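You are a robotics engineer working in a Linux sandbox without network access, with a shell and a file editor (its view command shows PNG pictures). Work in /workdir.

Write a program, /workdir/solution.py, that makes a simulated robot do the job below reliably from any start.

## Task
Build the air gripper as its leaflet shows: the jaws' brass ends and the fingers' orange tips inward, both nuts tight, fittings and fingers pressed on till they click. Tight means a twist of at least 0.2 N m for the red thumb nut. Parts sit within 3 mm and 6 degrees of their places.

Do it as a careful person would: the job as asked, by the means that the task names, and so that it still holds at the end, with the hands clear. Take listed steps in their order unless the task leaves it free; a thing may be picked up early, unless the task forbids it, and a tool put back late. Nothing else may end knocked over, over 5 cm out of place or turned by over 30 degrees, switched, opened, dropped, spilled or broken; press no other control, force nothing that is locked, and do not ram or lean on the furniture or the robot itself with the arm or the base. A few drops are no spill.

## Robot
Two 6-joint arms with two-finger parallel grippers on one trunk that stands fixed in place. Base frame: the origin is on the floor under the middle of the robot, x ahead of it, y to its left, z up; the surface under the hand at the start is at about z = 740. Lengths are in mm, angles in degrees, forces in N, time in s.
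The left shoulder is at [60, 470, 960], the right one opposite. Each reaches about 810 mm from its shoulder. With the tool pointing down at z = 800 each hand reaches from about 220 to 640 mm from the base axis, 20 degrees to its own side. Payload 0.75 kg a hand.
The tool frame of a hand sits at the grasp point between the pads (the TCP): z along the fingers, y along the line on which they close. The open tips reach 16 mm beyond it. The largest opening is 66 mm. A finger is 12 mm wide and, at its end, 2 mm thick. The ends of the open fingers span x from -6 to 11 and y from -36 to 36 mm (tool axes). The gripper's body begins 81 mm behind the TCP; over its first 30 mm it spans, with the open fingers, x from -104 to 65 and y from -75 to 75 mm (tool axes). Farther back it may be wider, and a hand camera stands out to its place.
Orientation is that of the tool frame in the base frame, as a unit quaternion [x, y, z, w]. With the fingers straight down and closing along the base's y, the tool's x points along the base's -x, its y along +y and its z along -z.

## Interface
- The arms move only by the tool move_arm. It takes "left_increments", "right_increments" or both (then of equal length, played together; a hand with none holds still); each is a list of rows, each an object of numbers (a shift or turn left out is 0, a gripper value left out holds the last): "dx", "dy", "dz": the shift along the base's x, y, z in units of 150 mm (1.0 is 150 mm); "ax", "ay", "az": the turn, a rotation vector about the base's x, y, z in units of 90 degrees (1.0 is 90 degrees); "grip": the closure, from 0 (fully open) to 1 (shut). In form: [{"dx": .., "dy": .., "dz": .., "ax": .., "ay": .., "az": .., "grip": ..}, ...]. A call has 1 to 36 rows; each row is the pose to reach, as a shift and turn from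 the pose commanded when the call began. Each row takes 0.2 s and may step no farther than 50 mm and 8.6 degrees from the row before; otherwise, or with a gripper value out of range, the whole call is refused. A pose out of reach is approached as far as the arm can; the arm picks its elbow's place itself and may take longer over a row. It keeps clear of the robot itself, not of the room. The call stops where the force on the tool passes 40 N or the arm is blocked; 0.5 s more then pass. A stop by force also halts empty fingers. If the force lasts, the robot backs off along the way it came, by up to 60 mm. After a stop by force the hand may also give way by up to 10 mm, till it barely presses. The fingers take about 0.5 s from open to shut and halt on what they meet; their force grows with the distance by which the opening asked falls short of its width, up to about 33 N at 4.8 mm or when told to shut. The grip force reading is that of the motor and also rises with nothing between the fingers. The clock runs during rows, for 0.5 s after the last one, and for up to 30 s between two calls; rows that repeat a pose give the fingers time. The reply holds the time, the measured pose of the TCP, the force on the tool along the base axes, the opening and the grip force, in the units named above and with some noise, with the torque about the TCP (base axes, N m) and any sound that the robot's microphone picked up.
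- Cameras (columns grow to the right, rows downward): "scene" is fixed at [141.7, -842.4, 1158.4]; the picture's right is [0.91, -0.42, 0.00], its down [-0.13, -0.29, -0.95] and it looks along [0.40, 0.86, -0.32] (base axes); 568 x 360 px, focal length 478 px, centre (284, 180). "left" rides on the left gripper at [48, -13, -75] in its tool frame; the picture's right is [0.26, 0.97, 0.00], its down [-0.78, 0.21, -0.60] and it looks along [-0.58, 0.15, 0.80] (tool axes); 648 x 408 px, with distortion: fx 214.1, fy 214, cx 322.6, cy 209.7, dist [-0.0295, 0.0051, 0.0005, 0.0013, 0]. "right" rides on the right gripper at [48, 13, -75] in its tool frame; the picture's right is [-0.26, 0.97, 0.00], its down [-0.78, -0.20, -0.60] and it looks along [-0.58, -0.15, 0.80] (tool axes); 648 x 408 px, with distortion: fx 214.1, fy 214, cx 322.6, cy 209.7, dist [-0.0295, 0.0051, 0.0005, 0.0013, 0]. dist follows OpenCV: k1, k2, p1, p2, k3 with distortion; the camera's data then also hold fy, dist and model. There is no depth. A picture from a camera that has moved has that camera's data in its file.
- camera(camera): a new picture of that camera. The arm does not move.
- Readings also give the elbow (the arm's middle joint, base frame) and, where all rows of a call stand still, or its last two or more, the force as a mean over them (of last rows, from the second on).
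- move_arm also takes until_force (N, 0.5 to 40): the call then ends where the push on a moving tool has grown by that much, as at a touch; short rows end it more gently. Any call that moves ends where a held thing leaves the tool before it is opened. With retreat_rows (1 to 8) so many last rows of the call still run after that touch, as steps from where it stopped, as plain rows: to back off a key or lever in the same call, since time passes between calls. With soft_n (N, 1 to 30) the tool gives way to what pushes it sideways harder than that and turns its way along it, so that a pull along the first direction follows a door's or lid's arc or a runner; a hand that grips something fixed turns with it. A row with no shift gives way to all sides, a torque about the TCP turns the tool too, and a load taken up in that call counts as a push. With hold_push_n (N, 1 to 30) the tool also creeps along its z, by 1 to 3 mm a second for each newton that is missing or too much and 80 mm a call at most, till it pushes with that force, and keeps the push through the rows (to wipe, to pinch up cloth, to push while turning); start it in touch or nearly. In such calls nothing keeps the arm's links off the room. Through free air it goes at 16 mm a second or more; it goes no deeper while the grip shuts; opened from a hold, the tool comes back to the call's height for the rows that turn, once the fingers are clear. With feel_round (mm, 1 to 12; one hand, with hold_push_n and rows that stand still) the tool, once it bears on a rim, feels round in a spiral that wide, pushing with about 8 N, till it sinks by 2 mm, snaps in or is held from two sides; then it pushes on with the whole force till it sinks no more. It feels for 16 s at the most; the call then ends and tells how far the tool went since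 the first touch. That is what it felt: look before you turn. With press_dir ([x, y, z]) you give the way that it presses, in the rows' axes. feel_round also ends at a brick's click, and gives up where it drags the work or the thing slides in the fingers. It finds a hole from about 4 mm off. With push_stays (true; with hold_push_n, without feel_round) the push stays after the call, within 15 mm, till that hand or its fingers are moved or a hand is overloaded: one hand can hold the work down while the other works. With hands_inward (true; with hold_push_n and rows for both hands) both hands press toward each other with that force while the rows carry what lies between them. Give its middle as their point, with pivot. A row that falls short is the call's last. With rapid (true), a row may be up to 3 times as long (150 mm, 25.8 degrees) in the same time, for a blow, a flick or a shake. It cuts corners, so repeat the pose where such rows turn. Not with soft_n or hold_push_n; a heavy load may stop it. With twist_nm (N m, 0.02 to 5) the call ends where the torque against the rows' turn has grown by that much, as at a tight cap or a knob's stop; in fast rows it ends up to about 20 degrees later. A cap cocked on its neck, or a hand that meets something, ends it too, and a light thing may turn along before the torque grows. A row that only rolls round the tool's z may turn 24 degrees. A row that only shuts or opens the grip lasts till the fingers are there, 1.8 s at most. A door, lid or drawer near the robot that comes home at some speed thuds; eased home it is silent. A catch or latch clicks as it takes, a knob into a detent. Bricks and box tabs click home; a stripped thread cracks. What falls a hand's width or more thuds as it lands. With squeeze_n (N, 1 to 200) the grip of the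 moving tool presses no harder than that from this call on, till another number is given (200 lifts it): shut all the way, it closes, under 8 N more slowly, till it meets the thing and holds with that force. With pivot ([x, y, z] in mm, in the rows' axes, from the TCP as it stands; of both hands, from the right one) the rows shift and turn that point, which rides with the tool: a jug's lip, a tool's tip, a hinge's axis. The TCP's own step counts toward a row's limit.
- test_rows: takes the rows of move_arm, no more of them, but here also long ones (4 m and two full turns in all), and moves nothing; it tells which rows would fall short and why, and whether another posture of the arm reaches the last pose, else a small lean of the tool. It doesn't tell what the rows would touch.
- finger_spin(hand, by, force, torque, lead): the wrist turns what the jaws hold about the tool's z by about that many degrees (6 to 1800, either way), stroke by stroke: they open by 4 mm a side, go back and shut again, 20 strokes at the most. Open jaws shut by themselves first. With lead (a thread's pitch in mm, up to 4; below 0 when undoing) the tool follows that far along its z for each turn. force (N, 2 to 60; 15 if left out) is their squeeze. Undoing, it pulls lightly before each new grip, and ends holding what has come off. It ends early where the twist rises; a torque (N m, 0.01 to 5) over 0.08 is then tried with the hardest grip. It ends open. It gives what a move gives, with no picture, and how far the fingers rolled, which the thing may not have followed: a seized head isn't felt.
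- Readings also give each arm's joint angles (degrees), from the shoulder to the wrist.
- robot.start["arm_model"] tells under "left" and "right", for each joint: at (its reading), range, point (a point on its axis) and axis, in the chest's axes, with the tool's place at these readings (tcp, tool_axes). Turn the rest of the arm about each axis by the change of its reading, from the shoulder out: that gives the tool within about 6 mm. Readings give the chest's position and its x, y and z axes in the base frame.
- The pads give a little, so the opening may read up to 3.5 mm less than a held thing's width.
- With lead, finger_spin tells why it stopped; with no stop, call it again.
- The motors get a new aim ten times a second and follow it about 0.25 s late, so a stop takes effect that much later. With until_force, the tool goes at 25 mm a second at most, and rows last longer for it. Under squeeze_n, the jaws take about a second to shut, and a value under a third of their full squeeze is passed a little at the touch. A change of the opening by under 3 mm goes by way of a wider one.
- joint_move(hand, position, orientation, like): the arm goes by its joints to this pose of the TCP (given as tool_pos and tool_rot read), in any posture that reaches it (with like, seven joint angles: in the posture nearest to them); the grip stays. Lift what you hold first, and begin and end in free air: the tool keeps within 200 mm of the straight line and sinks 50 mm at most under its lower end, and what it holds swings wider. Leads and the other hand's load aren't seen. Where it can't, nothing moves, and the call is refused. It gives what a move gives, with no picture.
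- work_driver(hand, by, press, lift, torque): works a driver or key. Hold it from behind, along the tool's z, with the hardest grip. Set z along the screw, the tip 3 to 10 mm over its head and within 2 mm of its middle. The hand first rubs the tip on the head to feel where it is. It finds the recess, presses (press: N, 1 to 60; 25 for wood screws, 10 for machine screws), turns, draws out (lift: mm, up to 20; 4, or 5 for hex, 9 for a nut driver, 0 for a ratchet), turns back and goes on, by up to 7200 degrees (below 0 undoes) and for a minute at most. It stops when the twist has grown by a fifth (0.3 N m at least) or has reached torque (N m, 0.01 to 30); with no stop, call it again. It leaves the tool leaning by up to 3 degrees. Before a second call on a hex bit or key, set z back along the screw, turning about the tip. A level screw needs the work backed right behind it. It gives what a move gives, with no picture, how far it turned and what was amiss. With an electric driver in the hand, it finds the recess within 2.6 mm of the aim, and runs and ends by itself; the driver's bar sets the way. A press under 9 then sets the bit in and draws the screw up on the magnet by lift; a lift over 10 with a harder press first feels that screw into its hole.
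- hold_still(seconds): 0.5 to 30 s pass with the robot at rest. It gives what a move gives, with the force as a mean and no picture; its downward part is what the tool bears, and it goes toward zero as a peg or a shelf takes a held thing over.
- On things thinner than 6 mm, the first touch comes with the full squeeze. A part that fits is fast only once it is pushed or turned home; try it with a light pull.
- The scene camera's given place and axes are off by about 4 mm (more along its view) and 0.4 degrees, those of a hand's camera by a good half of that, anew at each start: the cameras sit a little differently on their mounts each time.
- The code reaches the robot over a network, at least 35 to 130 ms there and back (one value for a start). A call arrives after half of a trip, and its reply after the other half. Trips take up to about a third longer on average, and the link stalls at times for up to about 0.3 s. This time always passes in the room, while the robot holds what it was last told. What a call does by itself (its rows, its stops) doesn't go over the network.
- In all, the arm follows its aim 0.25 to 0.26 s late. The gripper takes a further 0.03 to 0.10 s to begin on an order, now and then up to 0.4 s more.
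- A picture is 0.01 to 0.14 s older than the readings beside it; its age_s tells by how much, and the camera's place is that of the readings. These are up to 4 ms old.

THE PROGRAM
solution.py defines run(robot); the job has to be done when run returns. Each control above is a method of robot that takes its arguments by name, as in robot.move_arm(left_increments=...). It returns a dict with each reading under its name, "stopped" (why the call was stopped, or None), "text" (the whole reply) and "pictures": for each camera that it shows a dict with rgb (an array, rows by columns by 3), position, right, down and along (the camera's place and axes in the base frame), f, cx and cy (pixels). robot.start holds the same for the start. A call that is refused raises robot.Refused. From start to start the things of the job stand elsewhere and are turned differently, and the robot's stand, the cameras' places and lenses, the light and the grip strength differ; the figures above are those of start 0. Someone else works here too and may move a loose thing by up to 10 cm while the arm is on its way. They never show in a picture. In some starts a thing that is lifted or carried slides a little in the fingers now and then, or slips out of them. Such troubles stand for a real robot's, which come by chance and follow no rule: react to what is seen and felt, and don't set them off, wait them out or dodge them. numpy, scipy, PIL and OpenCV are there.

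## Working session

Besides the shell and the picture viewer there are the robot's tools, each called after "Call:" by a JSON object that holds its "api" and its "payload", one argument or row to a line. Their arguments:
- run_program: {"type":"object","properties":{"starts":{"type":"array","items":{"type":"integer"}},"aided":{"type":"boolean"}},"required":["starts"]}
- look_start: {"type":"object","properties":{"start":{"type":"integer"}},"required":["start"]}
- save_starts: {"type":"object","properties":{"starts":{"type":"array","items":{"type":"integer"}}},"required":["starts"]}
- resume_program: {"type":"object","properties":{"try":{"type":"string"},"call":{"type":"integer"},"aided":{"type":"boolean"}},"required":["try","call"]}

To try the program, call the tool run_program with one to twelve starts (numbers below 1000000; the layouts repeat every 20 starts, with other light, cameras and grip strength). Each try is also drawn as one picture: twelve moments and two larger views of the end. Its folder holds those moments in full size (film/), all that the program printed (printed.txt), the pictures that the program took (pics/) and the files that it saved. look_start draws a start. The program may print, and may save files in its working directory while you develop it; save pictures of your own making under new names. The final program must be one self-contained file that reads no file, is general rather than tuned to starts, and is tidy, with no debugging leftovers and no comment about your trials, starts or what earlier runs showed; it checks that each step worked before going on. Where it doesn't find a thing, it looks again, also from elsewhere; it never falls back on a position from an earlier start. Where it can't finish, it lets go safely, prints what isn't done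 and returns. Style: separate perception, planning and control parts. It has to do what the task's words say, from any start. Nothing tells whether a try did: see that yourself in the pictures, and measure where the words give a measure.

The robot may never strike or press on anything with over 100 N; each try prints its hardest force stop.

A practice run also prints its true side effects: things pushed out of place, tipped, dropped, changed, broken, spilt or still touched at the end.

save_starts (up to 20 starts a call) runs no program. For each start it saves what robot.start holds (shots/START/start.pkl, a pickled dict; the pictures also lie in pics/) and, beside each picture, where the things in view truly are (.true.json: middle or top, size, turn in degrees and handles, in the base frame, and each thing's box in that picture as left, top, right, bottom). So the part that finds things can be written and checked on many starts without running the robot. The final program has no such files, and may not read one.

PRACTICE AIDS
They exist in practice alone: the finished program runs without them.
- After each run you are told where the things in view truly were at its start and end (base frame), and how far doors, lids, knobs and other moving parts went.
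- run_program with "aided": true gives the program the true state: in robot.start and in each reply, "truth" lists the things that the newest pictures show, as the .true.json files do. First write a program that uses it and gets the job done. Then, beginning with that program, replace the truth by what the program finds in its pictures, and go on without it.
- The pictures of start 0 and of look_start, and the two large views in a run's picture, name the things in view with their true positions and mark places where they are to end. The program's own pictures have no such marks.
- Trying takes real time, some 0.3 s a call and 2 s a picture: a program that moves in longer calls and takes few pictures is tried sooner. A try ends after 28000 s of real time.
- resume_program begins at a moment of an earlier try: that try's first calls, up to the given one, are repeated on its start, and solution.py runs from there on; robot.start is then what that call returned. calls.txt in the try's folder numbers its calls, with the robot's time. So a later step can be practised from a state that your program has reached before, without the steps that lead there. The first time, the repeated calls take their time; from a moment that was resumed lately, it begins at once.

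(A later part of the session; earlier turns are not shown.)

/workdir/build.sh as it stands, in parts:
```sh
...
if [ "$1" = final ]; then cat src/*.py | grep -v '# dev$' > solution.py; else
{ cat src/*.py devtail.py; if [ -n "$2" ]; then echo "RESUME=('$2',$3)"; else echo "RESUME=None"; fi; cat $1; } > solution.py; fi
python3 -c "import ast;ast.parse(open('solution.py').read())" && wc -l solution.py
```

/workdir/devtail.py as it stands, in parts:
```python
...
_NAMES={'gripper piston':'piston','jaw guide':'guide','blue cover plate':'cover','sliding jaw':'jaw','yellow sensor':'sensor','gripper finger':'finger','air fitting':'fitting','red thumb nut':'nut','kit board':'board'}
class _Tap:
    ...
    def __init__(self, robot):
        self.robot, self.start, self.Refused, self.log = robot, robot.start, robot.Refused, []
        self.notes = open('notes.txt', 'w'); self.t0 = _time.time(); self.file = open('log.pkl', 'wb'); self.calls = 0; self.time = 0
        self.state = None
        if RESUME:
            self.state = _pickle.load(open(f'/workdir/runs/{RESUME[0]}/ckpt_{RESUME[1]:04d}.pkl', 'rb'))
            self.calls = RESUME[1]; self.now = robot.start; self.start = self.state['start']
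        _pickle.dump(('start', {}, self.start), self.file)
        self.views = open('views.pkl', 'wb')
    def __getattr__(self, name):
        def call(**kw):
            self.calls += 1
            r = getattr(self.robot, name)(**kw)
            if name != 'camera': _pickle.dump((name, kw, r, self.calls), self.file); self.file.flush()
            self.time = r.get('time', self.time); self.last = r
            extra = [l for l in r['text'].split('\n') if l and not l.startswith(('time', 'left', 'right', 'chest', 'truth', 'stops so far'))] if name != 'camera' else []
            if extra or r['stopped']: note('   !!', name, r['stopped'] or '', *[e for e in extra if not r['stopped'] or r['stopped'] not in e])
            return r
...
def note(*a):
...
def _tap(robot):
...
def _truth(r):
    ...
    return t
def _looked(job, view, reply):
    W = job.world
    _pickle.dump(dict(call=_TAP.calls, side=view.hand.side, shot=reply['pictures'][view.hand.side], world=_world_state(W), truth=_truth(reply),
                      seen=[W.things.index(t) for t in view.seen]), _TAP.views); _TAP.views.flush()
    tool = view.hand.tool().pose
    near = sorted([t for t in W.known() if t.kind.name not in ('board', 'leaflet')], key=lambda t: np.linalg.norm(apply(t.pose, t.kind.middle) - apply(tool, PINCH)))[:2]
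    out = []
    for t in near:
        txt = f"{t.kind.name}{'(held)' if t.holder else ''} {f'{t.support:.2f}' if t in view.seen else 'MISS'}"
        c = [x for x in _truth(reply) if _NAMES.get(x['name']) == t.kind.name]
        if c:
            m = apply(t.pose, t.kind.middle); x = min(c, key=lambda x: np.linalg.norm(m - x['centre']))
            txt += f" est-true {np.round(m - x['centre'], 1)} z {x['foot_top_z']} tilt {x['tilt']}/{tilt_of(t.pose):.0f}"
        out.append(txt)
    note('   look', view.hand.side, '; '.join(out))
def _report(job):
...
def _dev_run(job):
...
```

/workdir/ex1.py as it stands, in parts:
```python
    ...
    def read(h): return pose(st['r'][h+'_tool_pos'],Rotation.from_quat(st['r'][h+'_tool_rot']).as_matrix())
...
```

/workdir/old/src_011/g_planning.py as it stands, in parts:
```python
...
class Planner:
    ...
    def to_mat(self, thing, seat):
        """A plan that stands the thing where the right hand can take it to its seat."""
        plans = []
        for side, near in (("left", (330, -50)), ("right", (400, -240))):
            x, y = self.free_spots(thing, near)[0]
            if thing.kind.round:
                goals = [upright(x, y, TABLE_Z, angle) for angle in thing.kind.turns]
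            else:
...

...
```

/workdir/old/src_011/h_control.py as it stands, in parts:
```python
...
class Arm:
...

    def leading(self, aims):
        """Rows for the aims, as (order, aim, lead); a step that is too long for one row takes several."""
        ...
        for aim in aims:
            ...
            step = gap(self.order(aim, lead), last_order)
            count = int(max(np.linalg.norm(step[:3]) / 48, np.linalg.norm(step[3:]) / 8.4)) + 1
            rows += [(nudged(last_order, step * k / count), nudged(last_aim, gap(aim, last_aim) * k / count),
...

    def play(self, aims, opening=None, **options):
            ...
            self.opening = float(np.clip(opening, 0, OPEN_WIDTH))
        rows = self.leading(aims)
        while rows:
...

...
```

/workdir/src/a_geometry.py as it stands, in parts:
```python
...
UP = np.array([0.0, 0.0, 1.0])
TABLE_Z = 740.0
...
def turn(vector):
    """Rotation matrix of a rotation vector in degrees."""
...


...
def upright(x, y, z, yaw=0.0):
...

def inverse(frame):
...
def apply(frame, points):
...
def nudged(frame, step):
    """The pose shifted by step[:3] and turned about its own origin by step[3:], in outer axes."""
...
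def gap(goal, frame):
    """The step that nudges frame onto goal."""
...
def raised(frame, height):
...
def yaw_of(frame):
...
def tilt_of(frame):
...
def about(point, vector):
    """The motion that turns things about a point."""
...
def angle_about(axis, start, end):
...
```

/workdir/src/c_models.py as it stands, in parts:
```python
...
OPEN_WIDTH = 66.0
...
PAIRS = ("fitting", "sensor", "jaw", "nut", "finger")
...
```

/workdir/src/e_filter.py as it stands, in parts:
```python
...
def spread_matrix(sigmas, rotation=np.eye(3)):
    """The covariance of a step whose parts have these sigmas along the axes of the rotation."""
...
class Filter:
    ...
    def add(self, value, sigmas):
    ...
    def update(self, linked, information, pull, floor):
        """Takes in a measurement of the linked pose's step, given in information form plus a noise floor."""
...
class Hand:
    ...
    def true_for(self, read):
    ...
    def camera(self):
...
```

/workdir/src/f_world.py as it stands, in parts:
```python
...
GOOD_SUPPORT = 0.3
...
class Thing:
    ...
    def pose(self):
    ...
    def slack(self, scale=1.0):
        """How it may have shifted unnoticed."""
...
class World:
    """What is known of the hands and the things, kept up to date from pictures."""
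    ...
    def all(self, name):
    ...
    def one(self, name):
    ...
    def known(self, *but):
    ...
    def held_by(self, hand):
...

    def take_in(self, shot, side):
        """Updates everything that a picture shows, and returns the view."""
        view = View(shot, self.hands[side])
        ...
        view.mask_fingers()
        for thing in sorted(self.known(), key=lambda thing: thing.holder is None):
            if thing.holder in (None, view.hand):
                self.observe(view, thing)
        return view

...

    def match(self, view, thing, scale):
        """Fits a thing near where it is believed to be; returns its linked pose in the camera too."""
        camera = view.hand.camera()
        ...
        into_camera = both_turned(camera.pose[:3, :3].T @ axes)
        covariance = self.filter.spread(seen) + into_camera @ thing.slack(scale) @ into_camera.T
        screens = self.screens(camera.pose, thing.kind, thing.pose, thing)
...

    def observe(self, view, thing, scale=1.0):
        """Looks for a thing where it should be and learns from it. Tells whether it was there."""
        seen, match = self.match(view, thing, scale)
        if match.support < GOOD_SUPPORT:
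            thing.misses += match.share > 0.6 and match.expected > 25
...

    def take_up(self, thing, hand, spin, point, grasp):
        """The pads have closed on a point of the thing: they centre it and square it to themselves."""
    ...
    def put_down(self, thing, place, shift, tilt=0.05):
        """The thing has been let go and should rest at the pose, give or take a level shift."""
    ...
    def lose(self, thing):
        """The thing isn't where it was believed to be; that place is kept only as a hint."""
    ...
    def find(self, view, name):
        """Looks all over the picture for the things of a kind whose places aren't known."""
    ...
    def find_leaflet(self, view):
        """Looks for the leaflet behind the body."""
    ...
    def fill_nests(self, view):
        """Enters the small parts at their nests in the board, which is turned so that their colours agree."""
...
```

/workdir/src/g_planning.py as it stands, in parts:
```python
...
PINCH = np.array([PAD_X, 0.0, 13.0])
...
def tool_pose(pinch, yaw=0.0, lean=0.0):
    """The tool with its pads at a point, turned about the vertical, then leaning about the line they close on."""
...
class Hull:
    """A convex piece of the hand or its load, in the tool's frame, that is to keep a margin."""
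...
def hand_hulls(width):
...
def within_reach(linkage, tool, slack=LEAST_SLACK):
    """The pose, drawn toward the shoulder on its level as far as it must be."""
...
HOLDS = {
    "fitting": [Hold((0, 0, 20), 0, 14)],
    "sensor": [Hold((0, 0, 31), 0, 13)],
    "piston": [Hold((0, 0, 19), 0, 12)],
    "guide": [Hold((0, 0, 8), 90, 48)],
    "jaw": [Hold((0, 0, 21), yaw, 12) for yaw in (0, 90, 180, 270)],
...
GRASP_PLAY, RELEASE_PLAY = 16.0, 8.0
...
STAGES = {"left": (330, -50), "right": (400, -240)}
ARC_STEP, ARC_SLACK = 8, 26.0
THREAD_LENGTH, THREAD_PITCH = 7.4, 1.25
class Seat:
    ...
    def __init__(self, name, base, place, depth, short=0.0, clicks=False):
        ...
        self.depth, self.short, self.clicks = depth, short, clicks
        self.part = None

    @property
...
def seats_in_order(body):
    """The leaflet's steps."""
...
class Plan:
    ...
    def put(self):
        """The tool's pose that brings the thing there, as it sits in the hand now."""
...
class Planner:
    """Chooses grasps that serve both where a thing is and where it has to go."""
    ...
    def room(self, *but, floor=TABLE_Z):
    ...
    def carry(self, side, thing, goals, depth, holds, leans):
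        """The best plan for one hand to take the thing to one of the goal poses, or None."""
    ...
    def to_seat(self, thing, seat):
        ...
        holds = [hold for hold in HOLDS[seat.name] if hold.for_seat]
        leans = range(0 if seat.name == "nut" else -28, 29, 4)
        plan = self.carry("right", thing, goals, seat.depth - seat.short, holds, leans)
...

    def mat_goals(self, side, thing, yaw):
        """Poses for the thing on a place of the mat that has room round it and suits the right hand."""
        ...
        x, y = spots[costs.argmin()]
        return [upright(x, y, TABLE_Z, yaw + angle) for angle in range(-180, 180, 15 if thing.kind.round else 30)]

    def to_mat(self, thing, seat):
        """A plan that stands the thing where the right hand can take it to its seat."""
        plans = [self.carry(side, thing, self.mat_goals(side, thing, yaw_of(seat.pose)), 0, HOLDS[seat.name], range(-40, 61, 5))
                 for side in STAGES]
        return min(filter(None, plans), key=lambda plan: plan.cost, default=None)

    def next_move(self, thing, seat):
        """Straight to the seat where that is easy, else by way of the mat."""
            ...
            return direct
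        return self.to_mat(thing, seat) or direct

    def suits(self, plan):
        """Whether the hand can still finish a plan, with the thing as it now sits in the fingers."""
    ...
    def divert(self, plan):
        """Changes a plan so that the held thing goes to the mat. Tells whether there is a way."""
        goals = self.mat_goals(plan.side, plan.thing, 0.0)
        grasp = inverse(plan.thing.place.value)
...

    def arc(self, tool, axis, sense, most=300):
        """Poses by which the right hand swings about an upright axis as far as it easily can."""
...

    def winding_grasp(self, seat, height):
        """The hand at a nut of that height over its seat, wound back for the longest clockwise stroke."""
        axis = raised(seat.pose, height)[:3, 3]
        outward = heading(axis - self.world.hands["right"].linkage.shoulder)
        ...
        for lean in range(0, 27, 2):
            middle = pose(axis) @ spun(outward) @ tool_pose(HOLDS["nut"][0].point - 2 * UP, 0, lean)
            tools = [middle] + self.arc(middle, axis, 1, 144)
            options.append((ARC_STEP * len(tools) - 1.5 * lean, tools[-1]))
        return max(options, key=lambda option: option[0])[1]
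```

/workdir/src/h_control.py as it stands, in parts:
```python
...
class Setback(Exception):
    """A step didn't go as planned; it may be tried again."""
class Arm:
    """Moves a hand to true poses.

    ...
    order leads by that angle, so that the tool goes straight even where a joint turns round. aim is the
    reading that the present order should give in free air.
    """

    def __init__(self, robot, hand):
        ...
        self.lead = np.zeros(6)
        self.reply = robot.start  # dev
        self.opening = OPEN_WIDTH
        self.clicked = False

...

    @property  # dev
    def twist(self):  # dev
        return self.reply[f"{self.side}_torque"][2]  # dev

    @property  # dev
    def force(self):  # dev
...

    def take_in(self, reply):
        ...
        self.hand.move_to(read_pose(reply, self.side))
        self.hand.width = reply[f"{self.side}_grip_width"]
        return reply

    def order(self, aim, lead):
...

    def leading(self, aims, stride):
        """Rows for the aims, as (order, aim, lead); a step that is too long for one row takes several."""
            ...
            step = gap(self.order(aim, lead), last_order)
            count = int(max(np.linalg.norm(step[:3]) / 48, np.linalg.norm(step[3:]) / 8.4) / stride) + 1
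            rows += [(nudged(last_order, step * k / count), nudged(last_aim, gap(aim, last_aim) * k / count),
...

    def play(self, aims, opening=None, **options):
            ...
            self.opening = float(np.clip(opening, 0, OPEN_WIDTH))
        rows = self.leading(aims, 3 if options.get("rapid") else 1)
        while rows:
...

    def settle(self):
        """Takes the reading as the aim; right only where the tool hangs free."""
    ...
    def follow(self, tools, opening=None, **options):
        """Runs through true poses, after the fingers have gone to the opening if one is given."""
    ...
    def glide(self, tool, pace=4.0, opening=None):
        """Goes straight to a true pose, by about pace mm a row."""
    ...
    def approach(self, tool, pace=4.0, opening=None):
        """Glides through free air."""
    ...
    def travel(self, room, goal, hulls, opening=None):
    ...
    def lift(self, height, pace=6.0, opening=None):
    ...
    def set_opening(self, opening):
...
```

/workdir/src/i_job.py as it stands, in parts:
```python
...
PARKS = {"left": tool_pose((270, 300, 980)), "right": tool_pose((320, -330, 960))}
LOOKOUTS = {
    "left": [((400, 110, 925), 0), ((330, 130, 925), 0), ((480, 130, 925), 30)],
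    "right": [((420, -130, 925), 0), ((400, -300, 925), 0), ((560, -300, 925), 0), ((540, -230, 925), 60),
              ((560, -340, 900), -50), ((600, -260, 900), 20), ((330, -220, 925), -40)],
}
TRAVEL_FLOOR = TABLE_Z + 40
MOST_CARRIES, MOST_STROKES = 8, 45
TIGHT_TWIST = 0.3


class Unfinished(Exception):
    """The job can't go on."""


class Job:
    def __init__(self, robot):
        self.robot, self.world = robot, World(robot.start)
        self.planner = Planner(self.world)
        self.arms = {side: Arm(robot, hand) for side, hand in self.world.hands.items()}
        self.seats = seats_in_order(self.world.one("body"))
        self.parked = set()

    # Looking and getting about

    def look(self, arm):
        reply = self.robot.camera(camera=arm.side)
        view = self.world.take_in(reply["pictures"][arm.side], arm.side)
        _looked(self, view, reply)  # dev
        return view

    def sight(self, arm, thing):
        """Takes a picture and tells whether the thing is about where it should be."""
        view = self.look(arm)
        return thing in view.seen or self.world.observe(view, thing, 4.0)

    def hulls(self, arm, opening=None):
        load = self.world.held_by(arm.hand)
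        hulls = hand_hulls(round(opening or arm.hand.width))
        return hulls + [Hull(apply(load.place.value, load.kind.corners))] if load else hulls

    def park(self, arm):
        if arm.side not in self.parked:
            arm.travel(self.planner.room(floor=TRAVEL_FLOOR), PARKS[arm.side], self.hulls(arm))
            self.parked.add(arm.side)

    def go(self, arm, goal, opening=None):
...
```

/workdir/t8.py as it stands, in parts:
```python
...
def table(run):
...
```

```bash
cd /workdir; cp -r src old/src_014; python3 - <<'E'
def edit(p,*pairs):
    s=open(p).read()
    for a,b in pairs:
        assert a in s,(p,a)
        s=s.replace(a,b)
    open(p,'w').write(s)
edit('src/f_world.py',
('''    def take_in(self, shot, side):
        """Updates everything that a picture shows, and returns the view."""''','''    def take_in(self, shot, side, *but):
        """Updates everything that a picture shows, and returns the view."""'''),
('''        for thing in sorted(self.known(), key=lambda thing: thing.holder is None):
            if thing.holder in (None, view.hand):
                self.observe(view, thing)''','''        for thing in self.known(*but):
            if not thing.holder:
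                self.observe(view, thing)'''),
('''    def match(self, view, thing, scale):
        """Fits a thing near where it is believed to be; returns its linked pose in the camera too."""''','''    def match(self, view, thing, slack):
        """Fits a thing near where it is believed to be; returns its linked pose in the camera too."""'''),
('into_camera @ thing.slack(scale) @ into_camera.T','into_camera @ slack @ into_camera.T'),
('''    def observe(self, view, thing, scale=1.0):
        """Looks for a thing where it should be and learns from it. Tells whether it was there."""
        seen, match = self.match(view, thing, scale)
''','''    def rise(self, view, thing):
        """How far a thing that is guided sideways stands above its place, or None if it isn't seen."""
        seen, match = self.match(view, thing, spread_matrix((0.3, 0.3, 4.0, 1.0, 1.0, 0.0)))
        note("rise", thing.kind.name, round(match.support, 2), gap(view.hand.camera().pose @ match.pose, thing.pose))  # dev
        return (view.hand.camera().pose @ match.pose)[2, 3] - thing.pose[2, 3] if match.support > GOOD_SUPPORT else None

    def observe(self, view, thing, scales=(1.0,)):
        """Looks for a thing where it should be and learns from it. Tells whether it was there.

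        A search at a wider scale counts only if it fits clearly better.
        """
        options = [(scale, *self.match(view, thing, thing.slack(scale))) for scale in scales]
        scale, seen, match = max(options, key=lambda option: option[2].support - 0.02 * option[0])
'''))
edit('src/h_control.py',
('''        self.reply = robot.start  # dev
''','''        self.reply = robot.start  # dev
        self.twist = 0.0
'''),
('''    @property  # dev
    def twist(self):  # dev
        return self.reply[f"{self.side}_torque"][2]  # dev

''',''),
('''        self.hand.width = reply[f"{self.side}_grip_width"]
''','''        self.hand.width = reply[f"{self.side}_grip_width"]
        self.twist = -self.hand.read[:3, 2] @ reply[f"{self.side}_torque"]
'''),
('''    reading that the present order should give in free air.''','''    reading that the present order should give in free air. twist is the torque that the wrist feels
    against a clockwise turn.'''),
('def leading(self, aims, stride):','def leading(self, aims):'),
('np.linalg.norm(step[3:]) / 8.4) / stride) + 1','np.linalg.norm(step[3:]) / 8.4)) + 1'),
('self.leading(aims, 3 if options.get("rapid") else 1)','self.leading(aims)'))
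edit('src/g_planning.py',
('''    def winding_grasp(self, seat, height):
        """The hand at a nut of that height over its seat, wound back for the longest clockwise stroke."""
        axis = raised(seat.pose, height)[:3, 3]''','''    def winding_grasp(self, seat, height, stroke, depth):
        """The hand, that much deeper than usual, at a nut that high over its seat, wound back for a clockwise stroke."""
        axis = raised(seat.pose, height)[:3, 3]'''),
('''tool_pose(HOLDS["nut"][0].point - 2 * UP, 0, lean)
            tools = [middle] + self.arc(middle, axis, 1, 144)
            options.append((ARC_STEP * len(tools) - 1.5 * lean, tools[-1]))''','''tool_pose(HOLDS["nut"][0].point, 0, lean) @ pose((0, 0, depth))
            tools = [middle] + self.arc(middle, axis, 1, stroke / 2)
            options.append((ARC_STEP * len(tools) - 1.5 * lean, tools[-1]))'''),
('def arc(self, tool, axis, sense, most=300):','def arc(self, tool, axis, sense, most):'))
s=open('src/i_job.py').read()
head=s[:s.index('TRAVEL_FLOOR =')]
body='''TRAVEL_FLOOR = TABLE_Z + 40
WIDE_SEARCH = (1.0, 4.0)
MOST_CARRIES, MOST_STROKES = 8, 60
LONG_STROKE, SHORT_STROKE = 296, 48
FIRST_TWIST, FIRM_TWIST, MOST_TWIST = 0.15, 0.28, 0.5


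class Unfinished(Exception):
    """The job can't go on."""


class Job:
    def __init__(self, robot):
        self.robot, self.world = robot, World(robot.start)
        self.planner = Planner(self.world)
        self.arms = {side: Arm(robot, hand) for side, hand in self.world.hands.items()}
        self.seats = seats_in_order(self.world.one("body"))
        self.parked = set()

    # Looking and getting about

    def look(self, arm, *but):
        reply = self.robot.camera(camera=arm.side)
        view = self.world.take_in(reply["pictures"][arm.side], arm.side, *but)
        _looked(self, view, reply, but)  # dev
        return view

    def sight(self, arm, thing):
        """Takes a picture and tells whether the thing is about where it should be."""
        view = self.look(arm, thing)
        seen = self.world.observe(view, thing, WIDE_SEARCH)
        _sighted(self, view, thing)  # dev
        return seen

    def hulls(self, arm, opening=None):
        load = self.world.held_by(arm.hand)
        hulls = hand_hulls(round(opening or arm.hand.width))
        return hulls + [Hull(apply(load.place.value, load.kind.corners))] if load else hulls

    def park(self, arm):
        if arm.side not in self.parked:
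            arm.travel(self.planner.room(floor=TRAVEL_FLOOR), PARKS[arm.side], self.hulls(arm))
            self.parked.add(arm.side)

    def go(self, arm, goal, opening=None):
        for other in self.arms.values():
            if other is not arm:
                self.park(other)
        self.parked.discard(arm.side)
        goal = within_reach(arm.hand.linkage, goal)
        arm.travel(self.planner.room(floor=TRAVEL_FLOOR), goal, self.hulls(arm, opening), opening)

    def look_from(self, side, spot, yaw):
        self.go(self.arms[side], tool_pose(spot, yaw), OPEN_WIDTH)
        return self.look(self.arms[side])

    def survey(self):
        world = self.world
        for spot, yaw in LOOKOUTS["left"]:
            view = self.look_from("left", spot, yaw)
            world.find(view, "board")
            if world.one("board").known:
                world.fill_nests(view)
                break
        for number, (spot, yaw) in enumerate(LOOKOUTS["right"]):
            view = self.look_from("right", spot, yaw)
            world.find(view, "body")
            world.find_leaflet(view)
            for name in ("guide", "cover", *(("finger", "jaw") if number > 0 else ())):
                world.find(view, name)
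            if all(thing.known for thing in world.things):
                break
        _report(self)  # dev
        if not world.one("body").known:
            raise Unfinished("the body wasn't found")

    def seek(self, thing):
        """Looks for a thing: where it was last, round that place, then all over the table."""
        last = thing.pose[:2, 3] if thing.pose[2, 3] > 0 else np.array([500.0, -200])
        near = [(("left" if y > 0 else "right"), (x - 20, y, 885), yaw)
                for (x, y), yaw in zip(last + [(0, 0), (-80, 0), (70, -60), (50, 70)], (0, 0, -30, 50))]
        far = [(side, spot, yaw) for side in LOOKOUTS for spot, yaw in LOOKOUTS[side]]
        for lookout in near + sorted(far, key=lambda lookout: np.linalg.norm(lookout[1][:2] - last)):
            self.world.find(self.look_from(*lookout), thing.kind.name)
            if thing.known:
                note("FOUND", thing.kind.name, thing.pose[:3, 3], yaw_of(thing.pose), tilt_of(thing.pose), thing.support)  # dev
                return

    # Taking and putting

    def line_up(self, arm, goal, tolerance):
        """Sinks to a pose in free air, and corrects what it is off sideways."""
        for _ in range(3):
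            arm.approach(goal, 3.0 if arm.tool[2, 3] - goal[2, 3] < 25 else 6.0)
            off = gap(goal, arm.tool)
            note("lined up", off)  # dev
            if np.linalg.norm(off[:2]) < tolerance:
                return
            goal = raised(goal, -min(1.0, off[2] + 1.0)) if off[2] > -1 else goal

    def check_grip(self, plan):
        if not -4.5 < self.world.hands[plan.side].width - plan.hold.width < 2.5:
            raise Setback(f"the fingers don't hold the {plan.thing.kind.name}")

    def sight_load(self, plan):
        """Sees how the thing sits in the fingers."""
        self.check_grip(plan)
        self.sight(self.arms[plan.side], plan.thing)
        note("in hand", gap(plan.thing.place.value, inverse(plan.grasp)))  # dev

    def pick(self, plan):
        arm, thing = self.arms[plan.side], plan.thing
        planned = plan.take
        self.go(arm, raised(planned, plan.clearing + 10), min(plan.hold.width + GRASP_PLAY, OPEN_WIDTH))
        if not self.sight(arm, thing):
            self.world.lose(thing)
            raise Setback(f"the {thing.kind.name} isn't where it was")
        if np.abs(gap(plan.take, planned)).max() > 10:
            raise Setback(f"the {thing.kind.name} has moved")
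        self.line_up(arm, raised(plan.take, plan.clearing), 3.5)
        arm.approach(plan.take)
        note("at take, off", gap(plan.take, arm.tool))  # dev
        arm.set_opening(0)
        note("closed", arm.hand.width, arm.reply[arm.side + "_grasp_force"], gap(plan.take, arm.tool))  # dev
        self.check_grip(plan)
        self.world.take_up(thing, arm.hand, plan.spin, plan.hold.point, plan.grasp)
        arm.lift(22)
        if plan.seat:
            self.sight_load(plan)

    def let_go(self, plan, place, shift):
        arm = self.arms[plan.side]
        arm.set_opening(plan.hold.width + RELEASE_PLAY)
        self.world.put_down(plan.thing, place, shift)
        arm.settle()
        arm.lift(plan.clearing + 4)

    def set_down(self, plan):
        arm, thing = self.arms[plan.side], plan.thing
        self.go(arm, raised(plan.put, 14))
        self.sight_load(plan)
        plan.goal = upright(*thing.pose[:2, 3], TABLE_Z, yaw_of(thing.pose))
        arm.glide(raised(plan.put, -2), 3.0)
        note("down, off", gap(plan.put, arm.tool), arm.force)  # dev
        self.let_go(plan, upright(*thing.pose[:2, 3], TABLE_Z, yaw_of(thing.pose)), 1.5)
        thing.staged = True

    # Fitting the parts

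    def height(self, plan):
        """How far the held part still is above where the hand is to bring it."""
        return self.arms[plan.side].tool[2, 3] - plan.put[2, 3]

    def sink(self, plan, height, stir):
        """Lowers the part to a height. If it catches, it is stirred under that light push."""
        arm = self.arms[plan.side]
        goal = raised(plan.put, height)
        arm.glide(goal, 3.0)
        note("sunk to", round(height, 1), gap(goal, arm.tool), arm.force)  # dev
        if self.height(plan) < max(height + 3.2, 3.0):
            return
        angles = np.radians(np.arange(0, 541, 36))
        arm.follow([nudged(goal, np.r_[radius * np.cos(angle), radius * np.sin(angle), 0, 0, 0, 0])
                    for angle, radius in zip(angles, stir * np.sin(angles / 3) ** 2)])
        note("STIRRED", gap(goal, arm.tool), arm.force)  # dev
        if self.height(plan) > max(height + 3.2, 3.0):
            raise Setback(f"the {plan.seat.name} catches on its way in")

    def press_home(self, plan):
        """Pushes harder and harder until the part clicks."""
        arm = self.arms[plan.side]
        for beyond in (9, 15, 22, 30):
            if arm.clicked:
                return
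            arm.glide(raised(plan.put, -beyond), 3.0)
            note("pushed, off", gap(plan.put, arm.tool), arm.force)  # dev
            if arm.clicked:
                arm.glide(raised(plan.put, -5), 8.0)
        if not arm.clicked:
            raise Setback(f"the {plan.seat.name} doesn't click")

    def insert(self, plan, attempt):
        arm, seat = self.arms[plan.side], plan.seat
        mouth = seat.depth - seat.short
        if attempt == 0 or np.abs(gap(raised(plan.put, mouth), arm.tool)[:2]).max() > 15:
            self.go(arm, raised(plan.put, mouth + 16))
            self.sight_load(plan)
        self.line_up(arm, raised(plan.put, mouth + 8), 5.0)
        self.sight_load(plan)
        if not self.planner.suits(plan):
            raise Setback(f"the {seat.name} sits badly in the fingers")
        self.line_up(arm, raised(plan.put, mouth + 4), 1.5)
        arm.clicked = False
        for height in np.linspace(mouth - 5, -3, int((mouth - 2) / 7) + 1 + (mouth > 4)):
            self.sink(plan, height, 3.0 + attempt)
        self.check_grip(plan)
        if seat.clicks:
            self.press_home(plan)
        if seat.threaded:
            arm.follow(self.planner.arc(arm.hand.true_for(arm.aim), seat.pose[:3, 3], -1, SHORT_STROKE))
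        self.let_go(plan, plan.end if seat.threaded else seat.pose @ plan.goal, 0.5)
        rise = self.world.rise(self.look(arm, plan.thing), plan.thing)
        note("SEATED", seat.name, rise)  # dev
        plan.thing.seat, seat.part = seat, plan.thing

    # Tightening the nuts

    def wind_back(self, seat, height, stroke, depth):
        """Brings the open hand round the nut to where a clockwise stroke begins, and returns that stroke."""
        arm, axis = self.arms["right"], seat.pose[:3, 3]
        start = self.planner.winding_grasp(seat, height, stroke, depth)
        opening = HOLDS["nut"][0].width + 12
        if np.linalg.norm(gap(start, arm.tool)[:3]) > 20 or arm.tool[2, 3] > start[2, 3] + 12:
            self.go(arm, raised(start, 24), opening)
            self.look(arm, seat.part)
            self.line_up(arm, raised(start, 16), 2.5)
        else:
            tools = [start] + self.planner.arc(start, axis, -1, LONG_STROKE)
            here = np.argmax([tool[:3, 1] @ arm.tool[:3, 1] for tool in tools])
            arm.follow(tools[here::-1], opening)
            arm.settle()
        note("back", gap(start, arm.tool))  # dev
        if np.abs(gap(start, arm.tool)[:3]).max() > 3.0:
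            arm.approach(start, 3.0)
        return self.planner.arc(start, axis, -1, stroke)

    def run_down(self, seat, height):
        """One long stroke. Returns the nut's new height and whether it has begun to resist."""
        arm = self.arms["right"]
        stroke = self.wind_back(seat, height, min(360 * height / THREAD_PITCH + SHORT_STROKE, LONG_STROKE), 2)
        resists = not arm.follow(stroke, 0, twist_nm=FIRST_TWIST)
        left_out = (angle_about(UP, stroke[-1][:3, 1], arm.tool[:3, 1]) + 20) % 360 - 20
        note("turned", round(ARC_STEP * len(stroke) - left_out), "RESISTS" * resists, "height", round(height, 1), "twist", round(arm.twist, 2), arm.force, arm.hand.width, gap(stroke[-1], arm.tool), _nut(seat))  # dev
        return max(height - THREAD_PITCH * (ARC_STEP * len(stroke) - left_out) / 360, 0.0), resists

    def wrench(self, seat, height):
        """One short stroke with a deep grip, step by step. Returns the highest twist."""
        arm = self.arms["right"]
        stroke = self.wind_back(seat, height, SHORT_STROKE, 7)
        arm.set_opening(0)
        twists = []
        for tool, short in itertools.product(stroke, (ARC_STEP / 2, 0)):
            arm.follow([about(seat.pose[:3, 3], short * UP) @ tool])
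            twists.append(arm.twist)
            if arm.twist > MOST_TWIST or arm.hand.width < 20:
                break
        note("wrenched", " ".join(f"{t:.2f}" for t in twists), arm.force, arm.hand.width, gap(tool, arm.tool), _nut(seat))  # dev
        return max(twists)

    def tighten(self, seat):
        """Screws the nut down until it stands a firm twist in two strokes in a row."""
        arm = self.arms["right"]
        height, resists, firm = THREAD_LENGTH, False, 0
        for _ in range(MOST_STROKES):
            try:
                if height > 0 and not resists:
                    height, resists = self.run_down(seat, height)
                    continue
                resists = self.wrench(seat, height) > FIRM_TWIST
                firm = firm + 1 if resists else 0
            except Setback as setback:
                note("SETBACK in tighten", setback)  # dev
                self.back_off(arm, HOLDS["nut"][0].width + 12)
            if firm == 2:
                break
        self.back_off(arm, HOLDS["nut"][0].width + 12)
        self.world.put_down(seat.part, seat.pose, 0.3)
        rise = self.world.rise(self.look(arm, seat.part), seat.part)
        note("TIGHT", firm, rise, _nut(seat))  # dev
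        if firm < 2:
            raise Unfinished("a nut doesn't get tight")

    # The whole job

    def back_off(self, arm, opening):
        arm.set_opening(opening)
        arm.settle()
        arm.lift(28)

    def deliver(self, plan):
        """Brings the held thing to its seat; if that fails again and again, to the mat, to be taken anew."""
        arm = self.arms[plan.side]
        for attempt in range(6):
            try:
                return self.insert(plan, attempt) if plan.seat else self.set_down(plan)
            except Setback as setback:
                note("SETBACK in deliver", setback)  # dev
                if not plan.thing.holder:
                    raise
                self.check_grip(plan)
                arm.settle()
                arm.lift(max(plan.seat.depth - plan.seat.short + 10 - self.height(plan), 10) if plan.seat else 15)
                if attempt >= 2 or not self.planner.suits(plan):
                    self.planner.divert(plan)
        raise Unfinished(f"the {plan.thing.kind.name} can't be put down")

    def carry_out(self, plan):
        """Tries a plan. After a setback the hand is empty and clear."""
        note("PLAN", plan.thing.kind.name, plan.side, "lean", plan.lean, "yaw", round(yaw_of(plan.take)), "seat" if plan.seat else plan.goal[:2, 3], round(plan.cost))  # dev
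        arm = self.arms[plan.side]
        try:
            self.pick(plan)
            self.deliver(plan)
        except Setback as setback:
            note("SETBACK", setback)  # dev
            if plan.thing.holder:
                self.world.lose(plan.thing)
            self.back_off(arm, max(arm.opening, plan.hold.width + RELEASE_PLAY))

    def choose(self, seat):
        spare = [thing for thing in self.world.all(seat.name) if not thing.seat]
        for looked_again in (False, True):
            plans = [self.planner.next_move(thing, seat) for thing in spare if thing.known]
            if any(plans):
                return min(filter(None, plans), key=lambda plan: (not plan.seat, plan.cost))
            for thing in spare:
                if not thing.known and not looked_again:
                    self.seek(thing)
        raise Unfinished(f"no {seat.name} was found within reach")

    def fill(self, seat):
        for _ in range(MOST_CARRIES):
            self.carry_out(self.choose(seat))
            if seat.part:
                return
        raise Unfinished(f"the {seat.name} doesn't go to its place")

    def clear_surroundings(self):
        """Fingers that stand close behind the body are fetched while it is still low."""
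        body = self.world.one("body")
        for thing in self.world.all("finger"):
            if thing.known and np.linalg.norm(gap(thing.pose, body.pose)[:2]) < 150:
                plan = self.planner.to_mat(thing)
                if plan:
                    self.carry_out(plan)

    def build(self):
        self.survey()
        self.clear_surroundings()
        for seat in self.seats:
            self.fill(seat)
            if seat.threaded:
                self.tighten(seat)
            seat.done = True

    def withdraw(self):
        for arm in self.arms.values():
            self.park(arm)


def run(robot):
    robot = _tap(robot)  # dev
    job = Job(robot)
    return _dev_run(job)  # dev
    try:
        job.build()
    except (Unfinished, Setback, robot.Refused) as trouble:
        print(f"Not finished: {trouble}. Still to be fitted:", ", ".join(seat.name for seat in job.seats if not seat.done))
    job.withdraw()
'''
open('src/i_job.py','w').write(head+body)
edit('src/g_planning.py',
('''        self.part = None
''','''        self.threaded = name == "nut"
        self.part, self.done = None, False
'''),
('''    def to_mat(self, thing, seat):
        """A plan that stands the thing where the right hand can take it to its seat."""
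        plans = [self.carry(side, thing, self.mat_goals(side, thing, yaw_of(seat.pose)), 0, HOLDS[seat.name], range(-40, 61, 5))
                 for side in STAGES]''','''    def to_mat(self, thing):
        """A plan that stands the thing where the right hand can take it to its seat."""
        plans = [self.carry(side, thing, self.mat_goals(side, thing), 0, HOLDS[thing.kind.name], range(-40, 61, 5))
                 for side in STAGES]'''),
('def mat_goals(self, side, thing, yaw):','def mat_goals(self, side, thing):'),
('upright(x, y, TABLE_Z, yaw + angle) for','upright(x, y, TABLE_Z, angle) for'),
('self.to_mat(thing, seat) or direct','self.to_mat(thing) or direct'),
('self.mat_goals(plan.side, plan.thing, 0.0)','self.mat_goals(plan.side, plan.thing)'),
('0 if seat.name == "nut" else -28','0 if seat.threaded else -28'))
edit('devtail.py',
('def _looked(job, view, reply):','''def _versus(t, truth):
    c = [x for x in truth if _NAMES.get(x['name']) == t.kind.name]
    if not c: return ''
    m = apply(t.pose, t.kind.middle); x = min(c, key=lambda x: np.linalg.norm(m - x['centre']))
    return f" est-true {np.round(m - x['centre'], 1)} z {x['foot_top_z'][0]:.0f} tilt {x['tilt']}/{tilt_of(t.pose):.0f}"
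def _sighted(job, view, t):
    note('   sight', t.kind.name + '(held)' * bool(t.holder), f'{t.support:.2f}' if t in view.seen else 'MISS', _versus(t, _truth(_TAP.last)))
def _nut(seat):
    c = [t for t in _truth(_TAP.last) if "nut" in t["name"]]
    if not c: return ''
    t = min(c, key=lambda t: np.linalg.norm(np.array(t['centre'][:2]) - seat.pose[:2, 3])); return int(t['yaw']), t['centre'][2]
def _watch(r):
    """Notes things that moved far without being near a hand."""
    for t in _truth(r):
        key = t['name']; old = _TAP.places.setdefault(key, [])
        c = np.array(t['centre'], float)
        if not any(np.linalg.norm(c - o) < 4 for o in old):
            hands = [_TAP.tcp[s] for s in _TAP.tcp]
            if _TAP.calls > 9 and all(np.linalg.norm(c - h) > 45 for h in hands) and len(old) >= 1 + (_NAMES.get(key) in PAIRS): note('   ?? NEW PLACE', key, t['centre'], 'yaw', t['yaw'], 'tilt', t['tilt'], t['foot_top_z'])
            old.append(c)
def _looked(job, view, reply, but=()):'''),
("self.state = None\n","self.state = None; self.places = {}; self.tcp = {}\n"),
("self.last = r\n","self.last = r; self.tcp.update({s: np.array(r[s + '_tool_pos']) for s in ('left', 'right') if s + '_tool_pos' in r}); _watch(r)\n"),
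("""    near = sorted([t for t in W.known() if t.kind.name not in ('board', 'leaflet')], key=lambda t: np.linalg.norm(apply(t.pose, t.kind.middle) - apply(tool, PINCH)))[:2]
    out = []
    for t in near:
        txt = f"{t.kind.name}{'(held)' if t.holder else ''} {f'{t.support:.2f}' if t in view.seen else 'MISS'}"
        c = [x for x in _truth(reply) if _NAMES.get(x['name']) == t.kind.name]
        if c:
            m = apply(t.pose, t.kind.middle); x = min(c, key=lambda x: np.linalg.norm(m - x['centre']))
            txt += f" est-true {np.round(m - x['centre'], 1)} z {x['foot_top_z']} tilt {x['tilt']}/{tilt_of(t.pose):.0f}"
        out.append(txt)
""","""    near = sorted([t for t in W.known(*but) if t.kind.name not in ('board', 'leaflet')], key=lambda t: np.linalg.norm(apply(t.pose, t.kind.middle) - apply(tool, PINCH)))[:2]
    out = [f"{t.kind.name} {f'{t.support:.2f}' if t in view.seen else 'MISS'}" + _versus(t, _truth(reply)) for t in near]
"""))
E
cat > ex.py <<'E'
def _experiment(job, plan):
    try:
        job.build()
    except (Unfinished, Setback, job.robot.Refused) as trouble:
        note('NOT FINISHED', repr(trouble)); print('NOT FINISHED', trouble)
    job.withdraw()
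E
cat > nt.sh <<'E'
#!/bin/bash
# nt.sh run : condensed notes
sed 's/; the commanded pose is now the measured one//; s/(the readings are from after the stop)//; s/the force on the tool passed its limit at//; s/stopped in row/row/' runs/$1/notes.txt | grep -v "lined up\|at take\|back \[\|WORLD\| look "
E
./build.sh ex.py; python3 t4.py 0 | cut -c1-300
```

```text
2110 solution.py
0 fit:r24/32 fit:l5/6>r0/1 sen:l5/6>r20/36 sen:l5/6>r0/2 pis:l5/7>r4/13 gui:r4/17 jaw:r12/30 jaw:r0/5 cov:r4/20 nut:r16/17 nut:r28/36 fin:r10/15>r12/30 fin:r10/11>r0/13 7
```

Call:
{"api": "run_program", "payload": {
  "starts": [101,109,119],
  "aided": true
}}

```text
start 101: the program ran to its end; ended at 407 s after 217 calls; force stops 2, the hardest at 40 N; side effects: none; picture: runs/015_start101/film.png
truly, at the start (base frame, mm): gripper piston middle [487.0, 112.0, 773.0], turned 88.0 degrees; jaw guide middle [395.0, -315.0, 748.0], turned -56.0 degrees; blue cover plate middle [536.0, -372.0, 754.0], turned -84.0 degrees; sliding jaw middle [624.0, -133.0, 755.0], turned 93.0 degrees; yellow sensor middle [369.0, 171.0, 766.0], turned 88.0 degrees; sliding jaw middle [604.0, -301.0, 755.0], turned -66.0 degrees; yellow sensor middle [429.0, 169.0, 766.0], turned 88.0 degrees; gripper finger middle [677.0, -223.0, 766.0], turned -88.0 degrees; air fitting middle [367.0, 116.0, 761.0], turned 88.0 degrees; red thumb nut middle [365.0, 61.0, 769.0], turned 88.0 degrees; gripper finger middle [743.0, -336.0, 766.0], turned 94.0 degrees; air fitting middle [427.0, 114.0, 761.0], turned 88.0 degrees; red thumb nut middle [425.0, 59.0, 769.0], turned 88.0 degrees; kit board middle [427.0, 114.0, 752.0], turned -92.0 degrees; plate rest middle [536.0, -372.0, 746.0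], turned -84.0 degrees
truly, at the end (base frame, mm): gripper piston middle [525.0, -120.0, 795.0], turned 57.0 degrees; jaw guide middle [524.0, -120.0, 806.0], turned 90.0 degrees; blue cover plate middle [536.0, -372.0, 754.0], turned -84.0 degrees; sliding jaw middle [624.0, -133.0, 755.0], turned 93.0 degrees; sliding jaw middle [524.0, -100.0, 817.0], turned 91.0 degrees; yellow sensor middle [525.0, -202.0, 788.0], turned 82.0 degrees; gripper finger middle [677.0, -223.0, 766.0], turned -88.0 degrees; air fitting middle [482.0, -95.0, 787.0], turned 78.0 degrees; red thumb nut middle [365.0, 60.0, 769.0], turned 88.0 degrees; gripper finger middle [743.0, -336.0, 766.0], turned 94.0 degrees; air fitting middle [482.0, -145.0, 787.0], turned 29.0 degrees; red thumb nut middle [425.0, 58.0, 769.0], turned 88.0 degrees; plate rest middle [536.0, -372.0, 746.0], turned -84.0 degrees; steel shaft middle [480.0, -531.0, 760.0], turned -90.0 degrees; kit board middle [427.0, 113.0, 752.0], turned -92.0 degrees; steel shaft middle [480.0, -563.0, 760.0], turned -90.0 degrees
NOT FINISHED no jaw was found within reach

start 109: the program ran to its end; ended at 1098 s after 498 calls; force stops 0; side effects: none; picture: runs/015_start109/film.png
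truly, at the start (base frame, mm): gripper piston middle [569.0, 101.0, 773.0], turned 83.0 degrees; jaw guide middle [367.0, -245.0, 748.0], turned -75.0 degrees; blue cover plate middle [508.0, -365.0, 754.0], turned -78.0 degrees; sliding jaw middle [683.0, -170.0, 755.0], turned 106.0 degrees; yellow sensor middle [457.0, 171.0, 766.0], turned 83.0 degrees; sliding jaw middle [590.0, -339.0, 755.0], turned -80.0 degrees; yellow sensor middle [516.0, 163.0, 766.0], turned 83.0 degrees; gripper finger middle [619.0, -131.0, 766.0], turned -79.0 degrees; air fitting middle [450.0, 116.0, 761.0], turned 83.0 degrees; red thumb nut middle [443.0, 62.0, 769.0], turned 83.0 degrees; gripper finger middle [571.0, -268.0, 766.0], turned 95.0 degrees; air fitting middle [509.0, 109.0, 761.0], turned 83.0 degrees; red thumb nut middle [503.0, 54.0, 769.0], turned 83.0 degrees; kit board middle [509.0, 109.0, 752.0], turned -97.0 degrees; plate rest middle [508.0, -365.0, 746.0], turned -78.0 degrees
truly, at the end (base frame, mm): gripper piston middle [525.0, -120.0, 795.0], turned 48.0 degrees; jaw guide middle [524.0, -120.0, 806.0], turned -90.0 degrees; blue cover plate middle [525.0, -120.0, 816.0], turned -90.0 degrees; yellow sensor middle [525.0, -38.0, 788.0], turned 77.0 degrees; sliding jaw middle [524.0, -100.0, 817.0], turned 90.0 degrees; gripper finger middle [524.0, -103.0, 846.0], turned 90.0 degrees; air fitting middle [482.0, -145.0, 787.0], turned 15.0 degrees; red thumb nut middle [525.0, -174.0, 832.0], turned 33.0 degrees; gripper finger middle [525.0, -139.0, 846.0], turned -90.0 degrees; air fitting middle [482.0, -95.0, 788.0], turned 15.0 degrees; red thumb nut middle [525.0, -66.0, 832.0], turned 48.0 degrees; plate rest middle [507.0, -365.0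, 746.0], turned -78.0 degrees; steel shaft middle [480.0, -531.0, 760.0], turned -90.0 degrees; steel shaft middle [480.0, -563.0, 760.0], turned -90.0 degrees; steel shaft middle [480.0, -595.0, 760.0], turned -90.0 degrees; shaft cradle middle [480.0, -595.0, 749.0], turned -90.0 degrees

start 119: the program ran to its end; ended at 1179 s after 641 calls; force stops 0; side effects: none; picture: runs/015_start119/film.png
truly, at the start (base frame, mm): gripper piston middle [488.0, 95.0, 773.0], turned 67.0 degrees; jaw guide middle [317.0, -199.0, 748.0], turned -48.0 degrees; blue cover plate middle [492.0, -370.0, 754.0], turned -88.0 degrees; sliding jaw middle [531.0, -243.0, 755.0], turned 80.0 degrees; yellow sensor middle [399.0, 193.0, 766.0], turned 67.0 degrees; sliding jaw middle [748.0, -267.0, 755.0], turned -102.0 degrees; yellow sensor middle [454.0, 169.0, 766.0], turned 67.0 degrees; gripper finger middle [570.0, -280.0, 766.0], turned -81.0 degrees; air fitting middle [377.0, 143.0, 761.0], turned 67.0 degrees; red thumb nut middle [356.0, 92.0, 769.0], turned 67.0 degrees; gripper finger middle [579.0, -376.0, 766.0], turned 105.0 degrees; air fitting middle [433.0, 119.0, 761.0], turned 67.0 degrees; red thumb nut middle [411.0, 68.0, 769.0], turned 67.0 degrees; kit board middle [433.0, 119.0, 752.0], turned -113.0 degrees; plate rest middle [492.0, -370.0, 746.0], turned -88.0 degrees
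truly, at the end (base frame, mm): gripper piston middle [525.0, -121.0, 795.0], turned 14.0 degrees; jaw guide middle [524.0, -120.0, 806.0], turned -90.0 degrees; blue cover plate middle [525.0, -120.0, 816.0], turned -90.0 degrees; sliding jaw middle [525.0, -101.0, 817.0], turned 89.0 degrees; yellow sensor middle [525.0, -38.0, 788.0], turned 57.0 degrees; gripper finger middle [524.0, -139.0, 846.0], turned -90.0 degrees; air fitting middle [482.0, -145.0, 787.0], turned -1.0 degrees; red thumb nut middle [525.0, -174.0, 832.0], turned 10.0 degrees; gripper finger middle [524.0, -104.0, 846.0], turned 89.0 degrees; air fitting middle [482.0, -95.0, 787.0], turned 0.0 degrees; red thumb nut middle [525.0, -66.0, 832.0], turned 33.0 degrees; plate rest middle [492.0, -370.0, 746.0], turned -88.0 degrees; steel shaft middle [480.0, -531.0, 760.0], turned -90.0 degrees; kit board middle [433.0, 118.0, 752.0], turned -113.0 degrees; steel shaft middle [480.0, -563.0, 760.0], turned -90.0 degrees; steel shaft middle [480.0, -595.0, 760.0], turned -90.0 degrees
```

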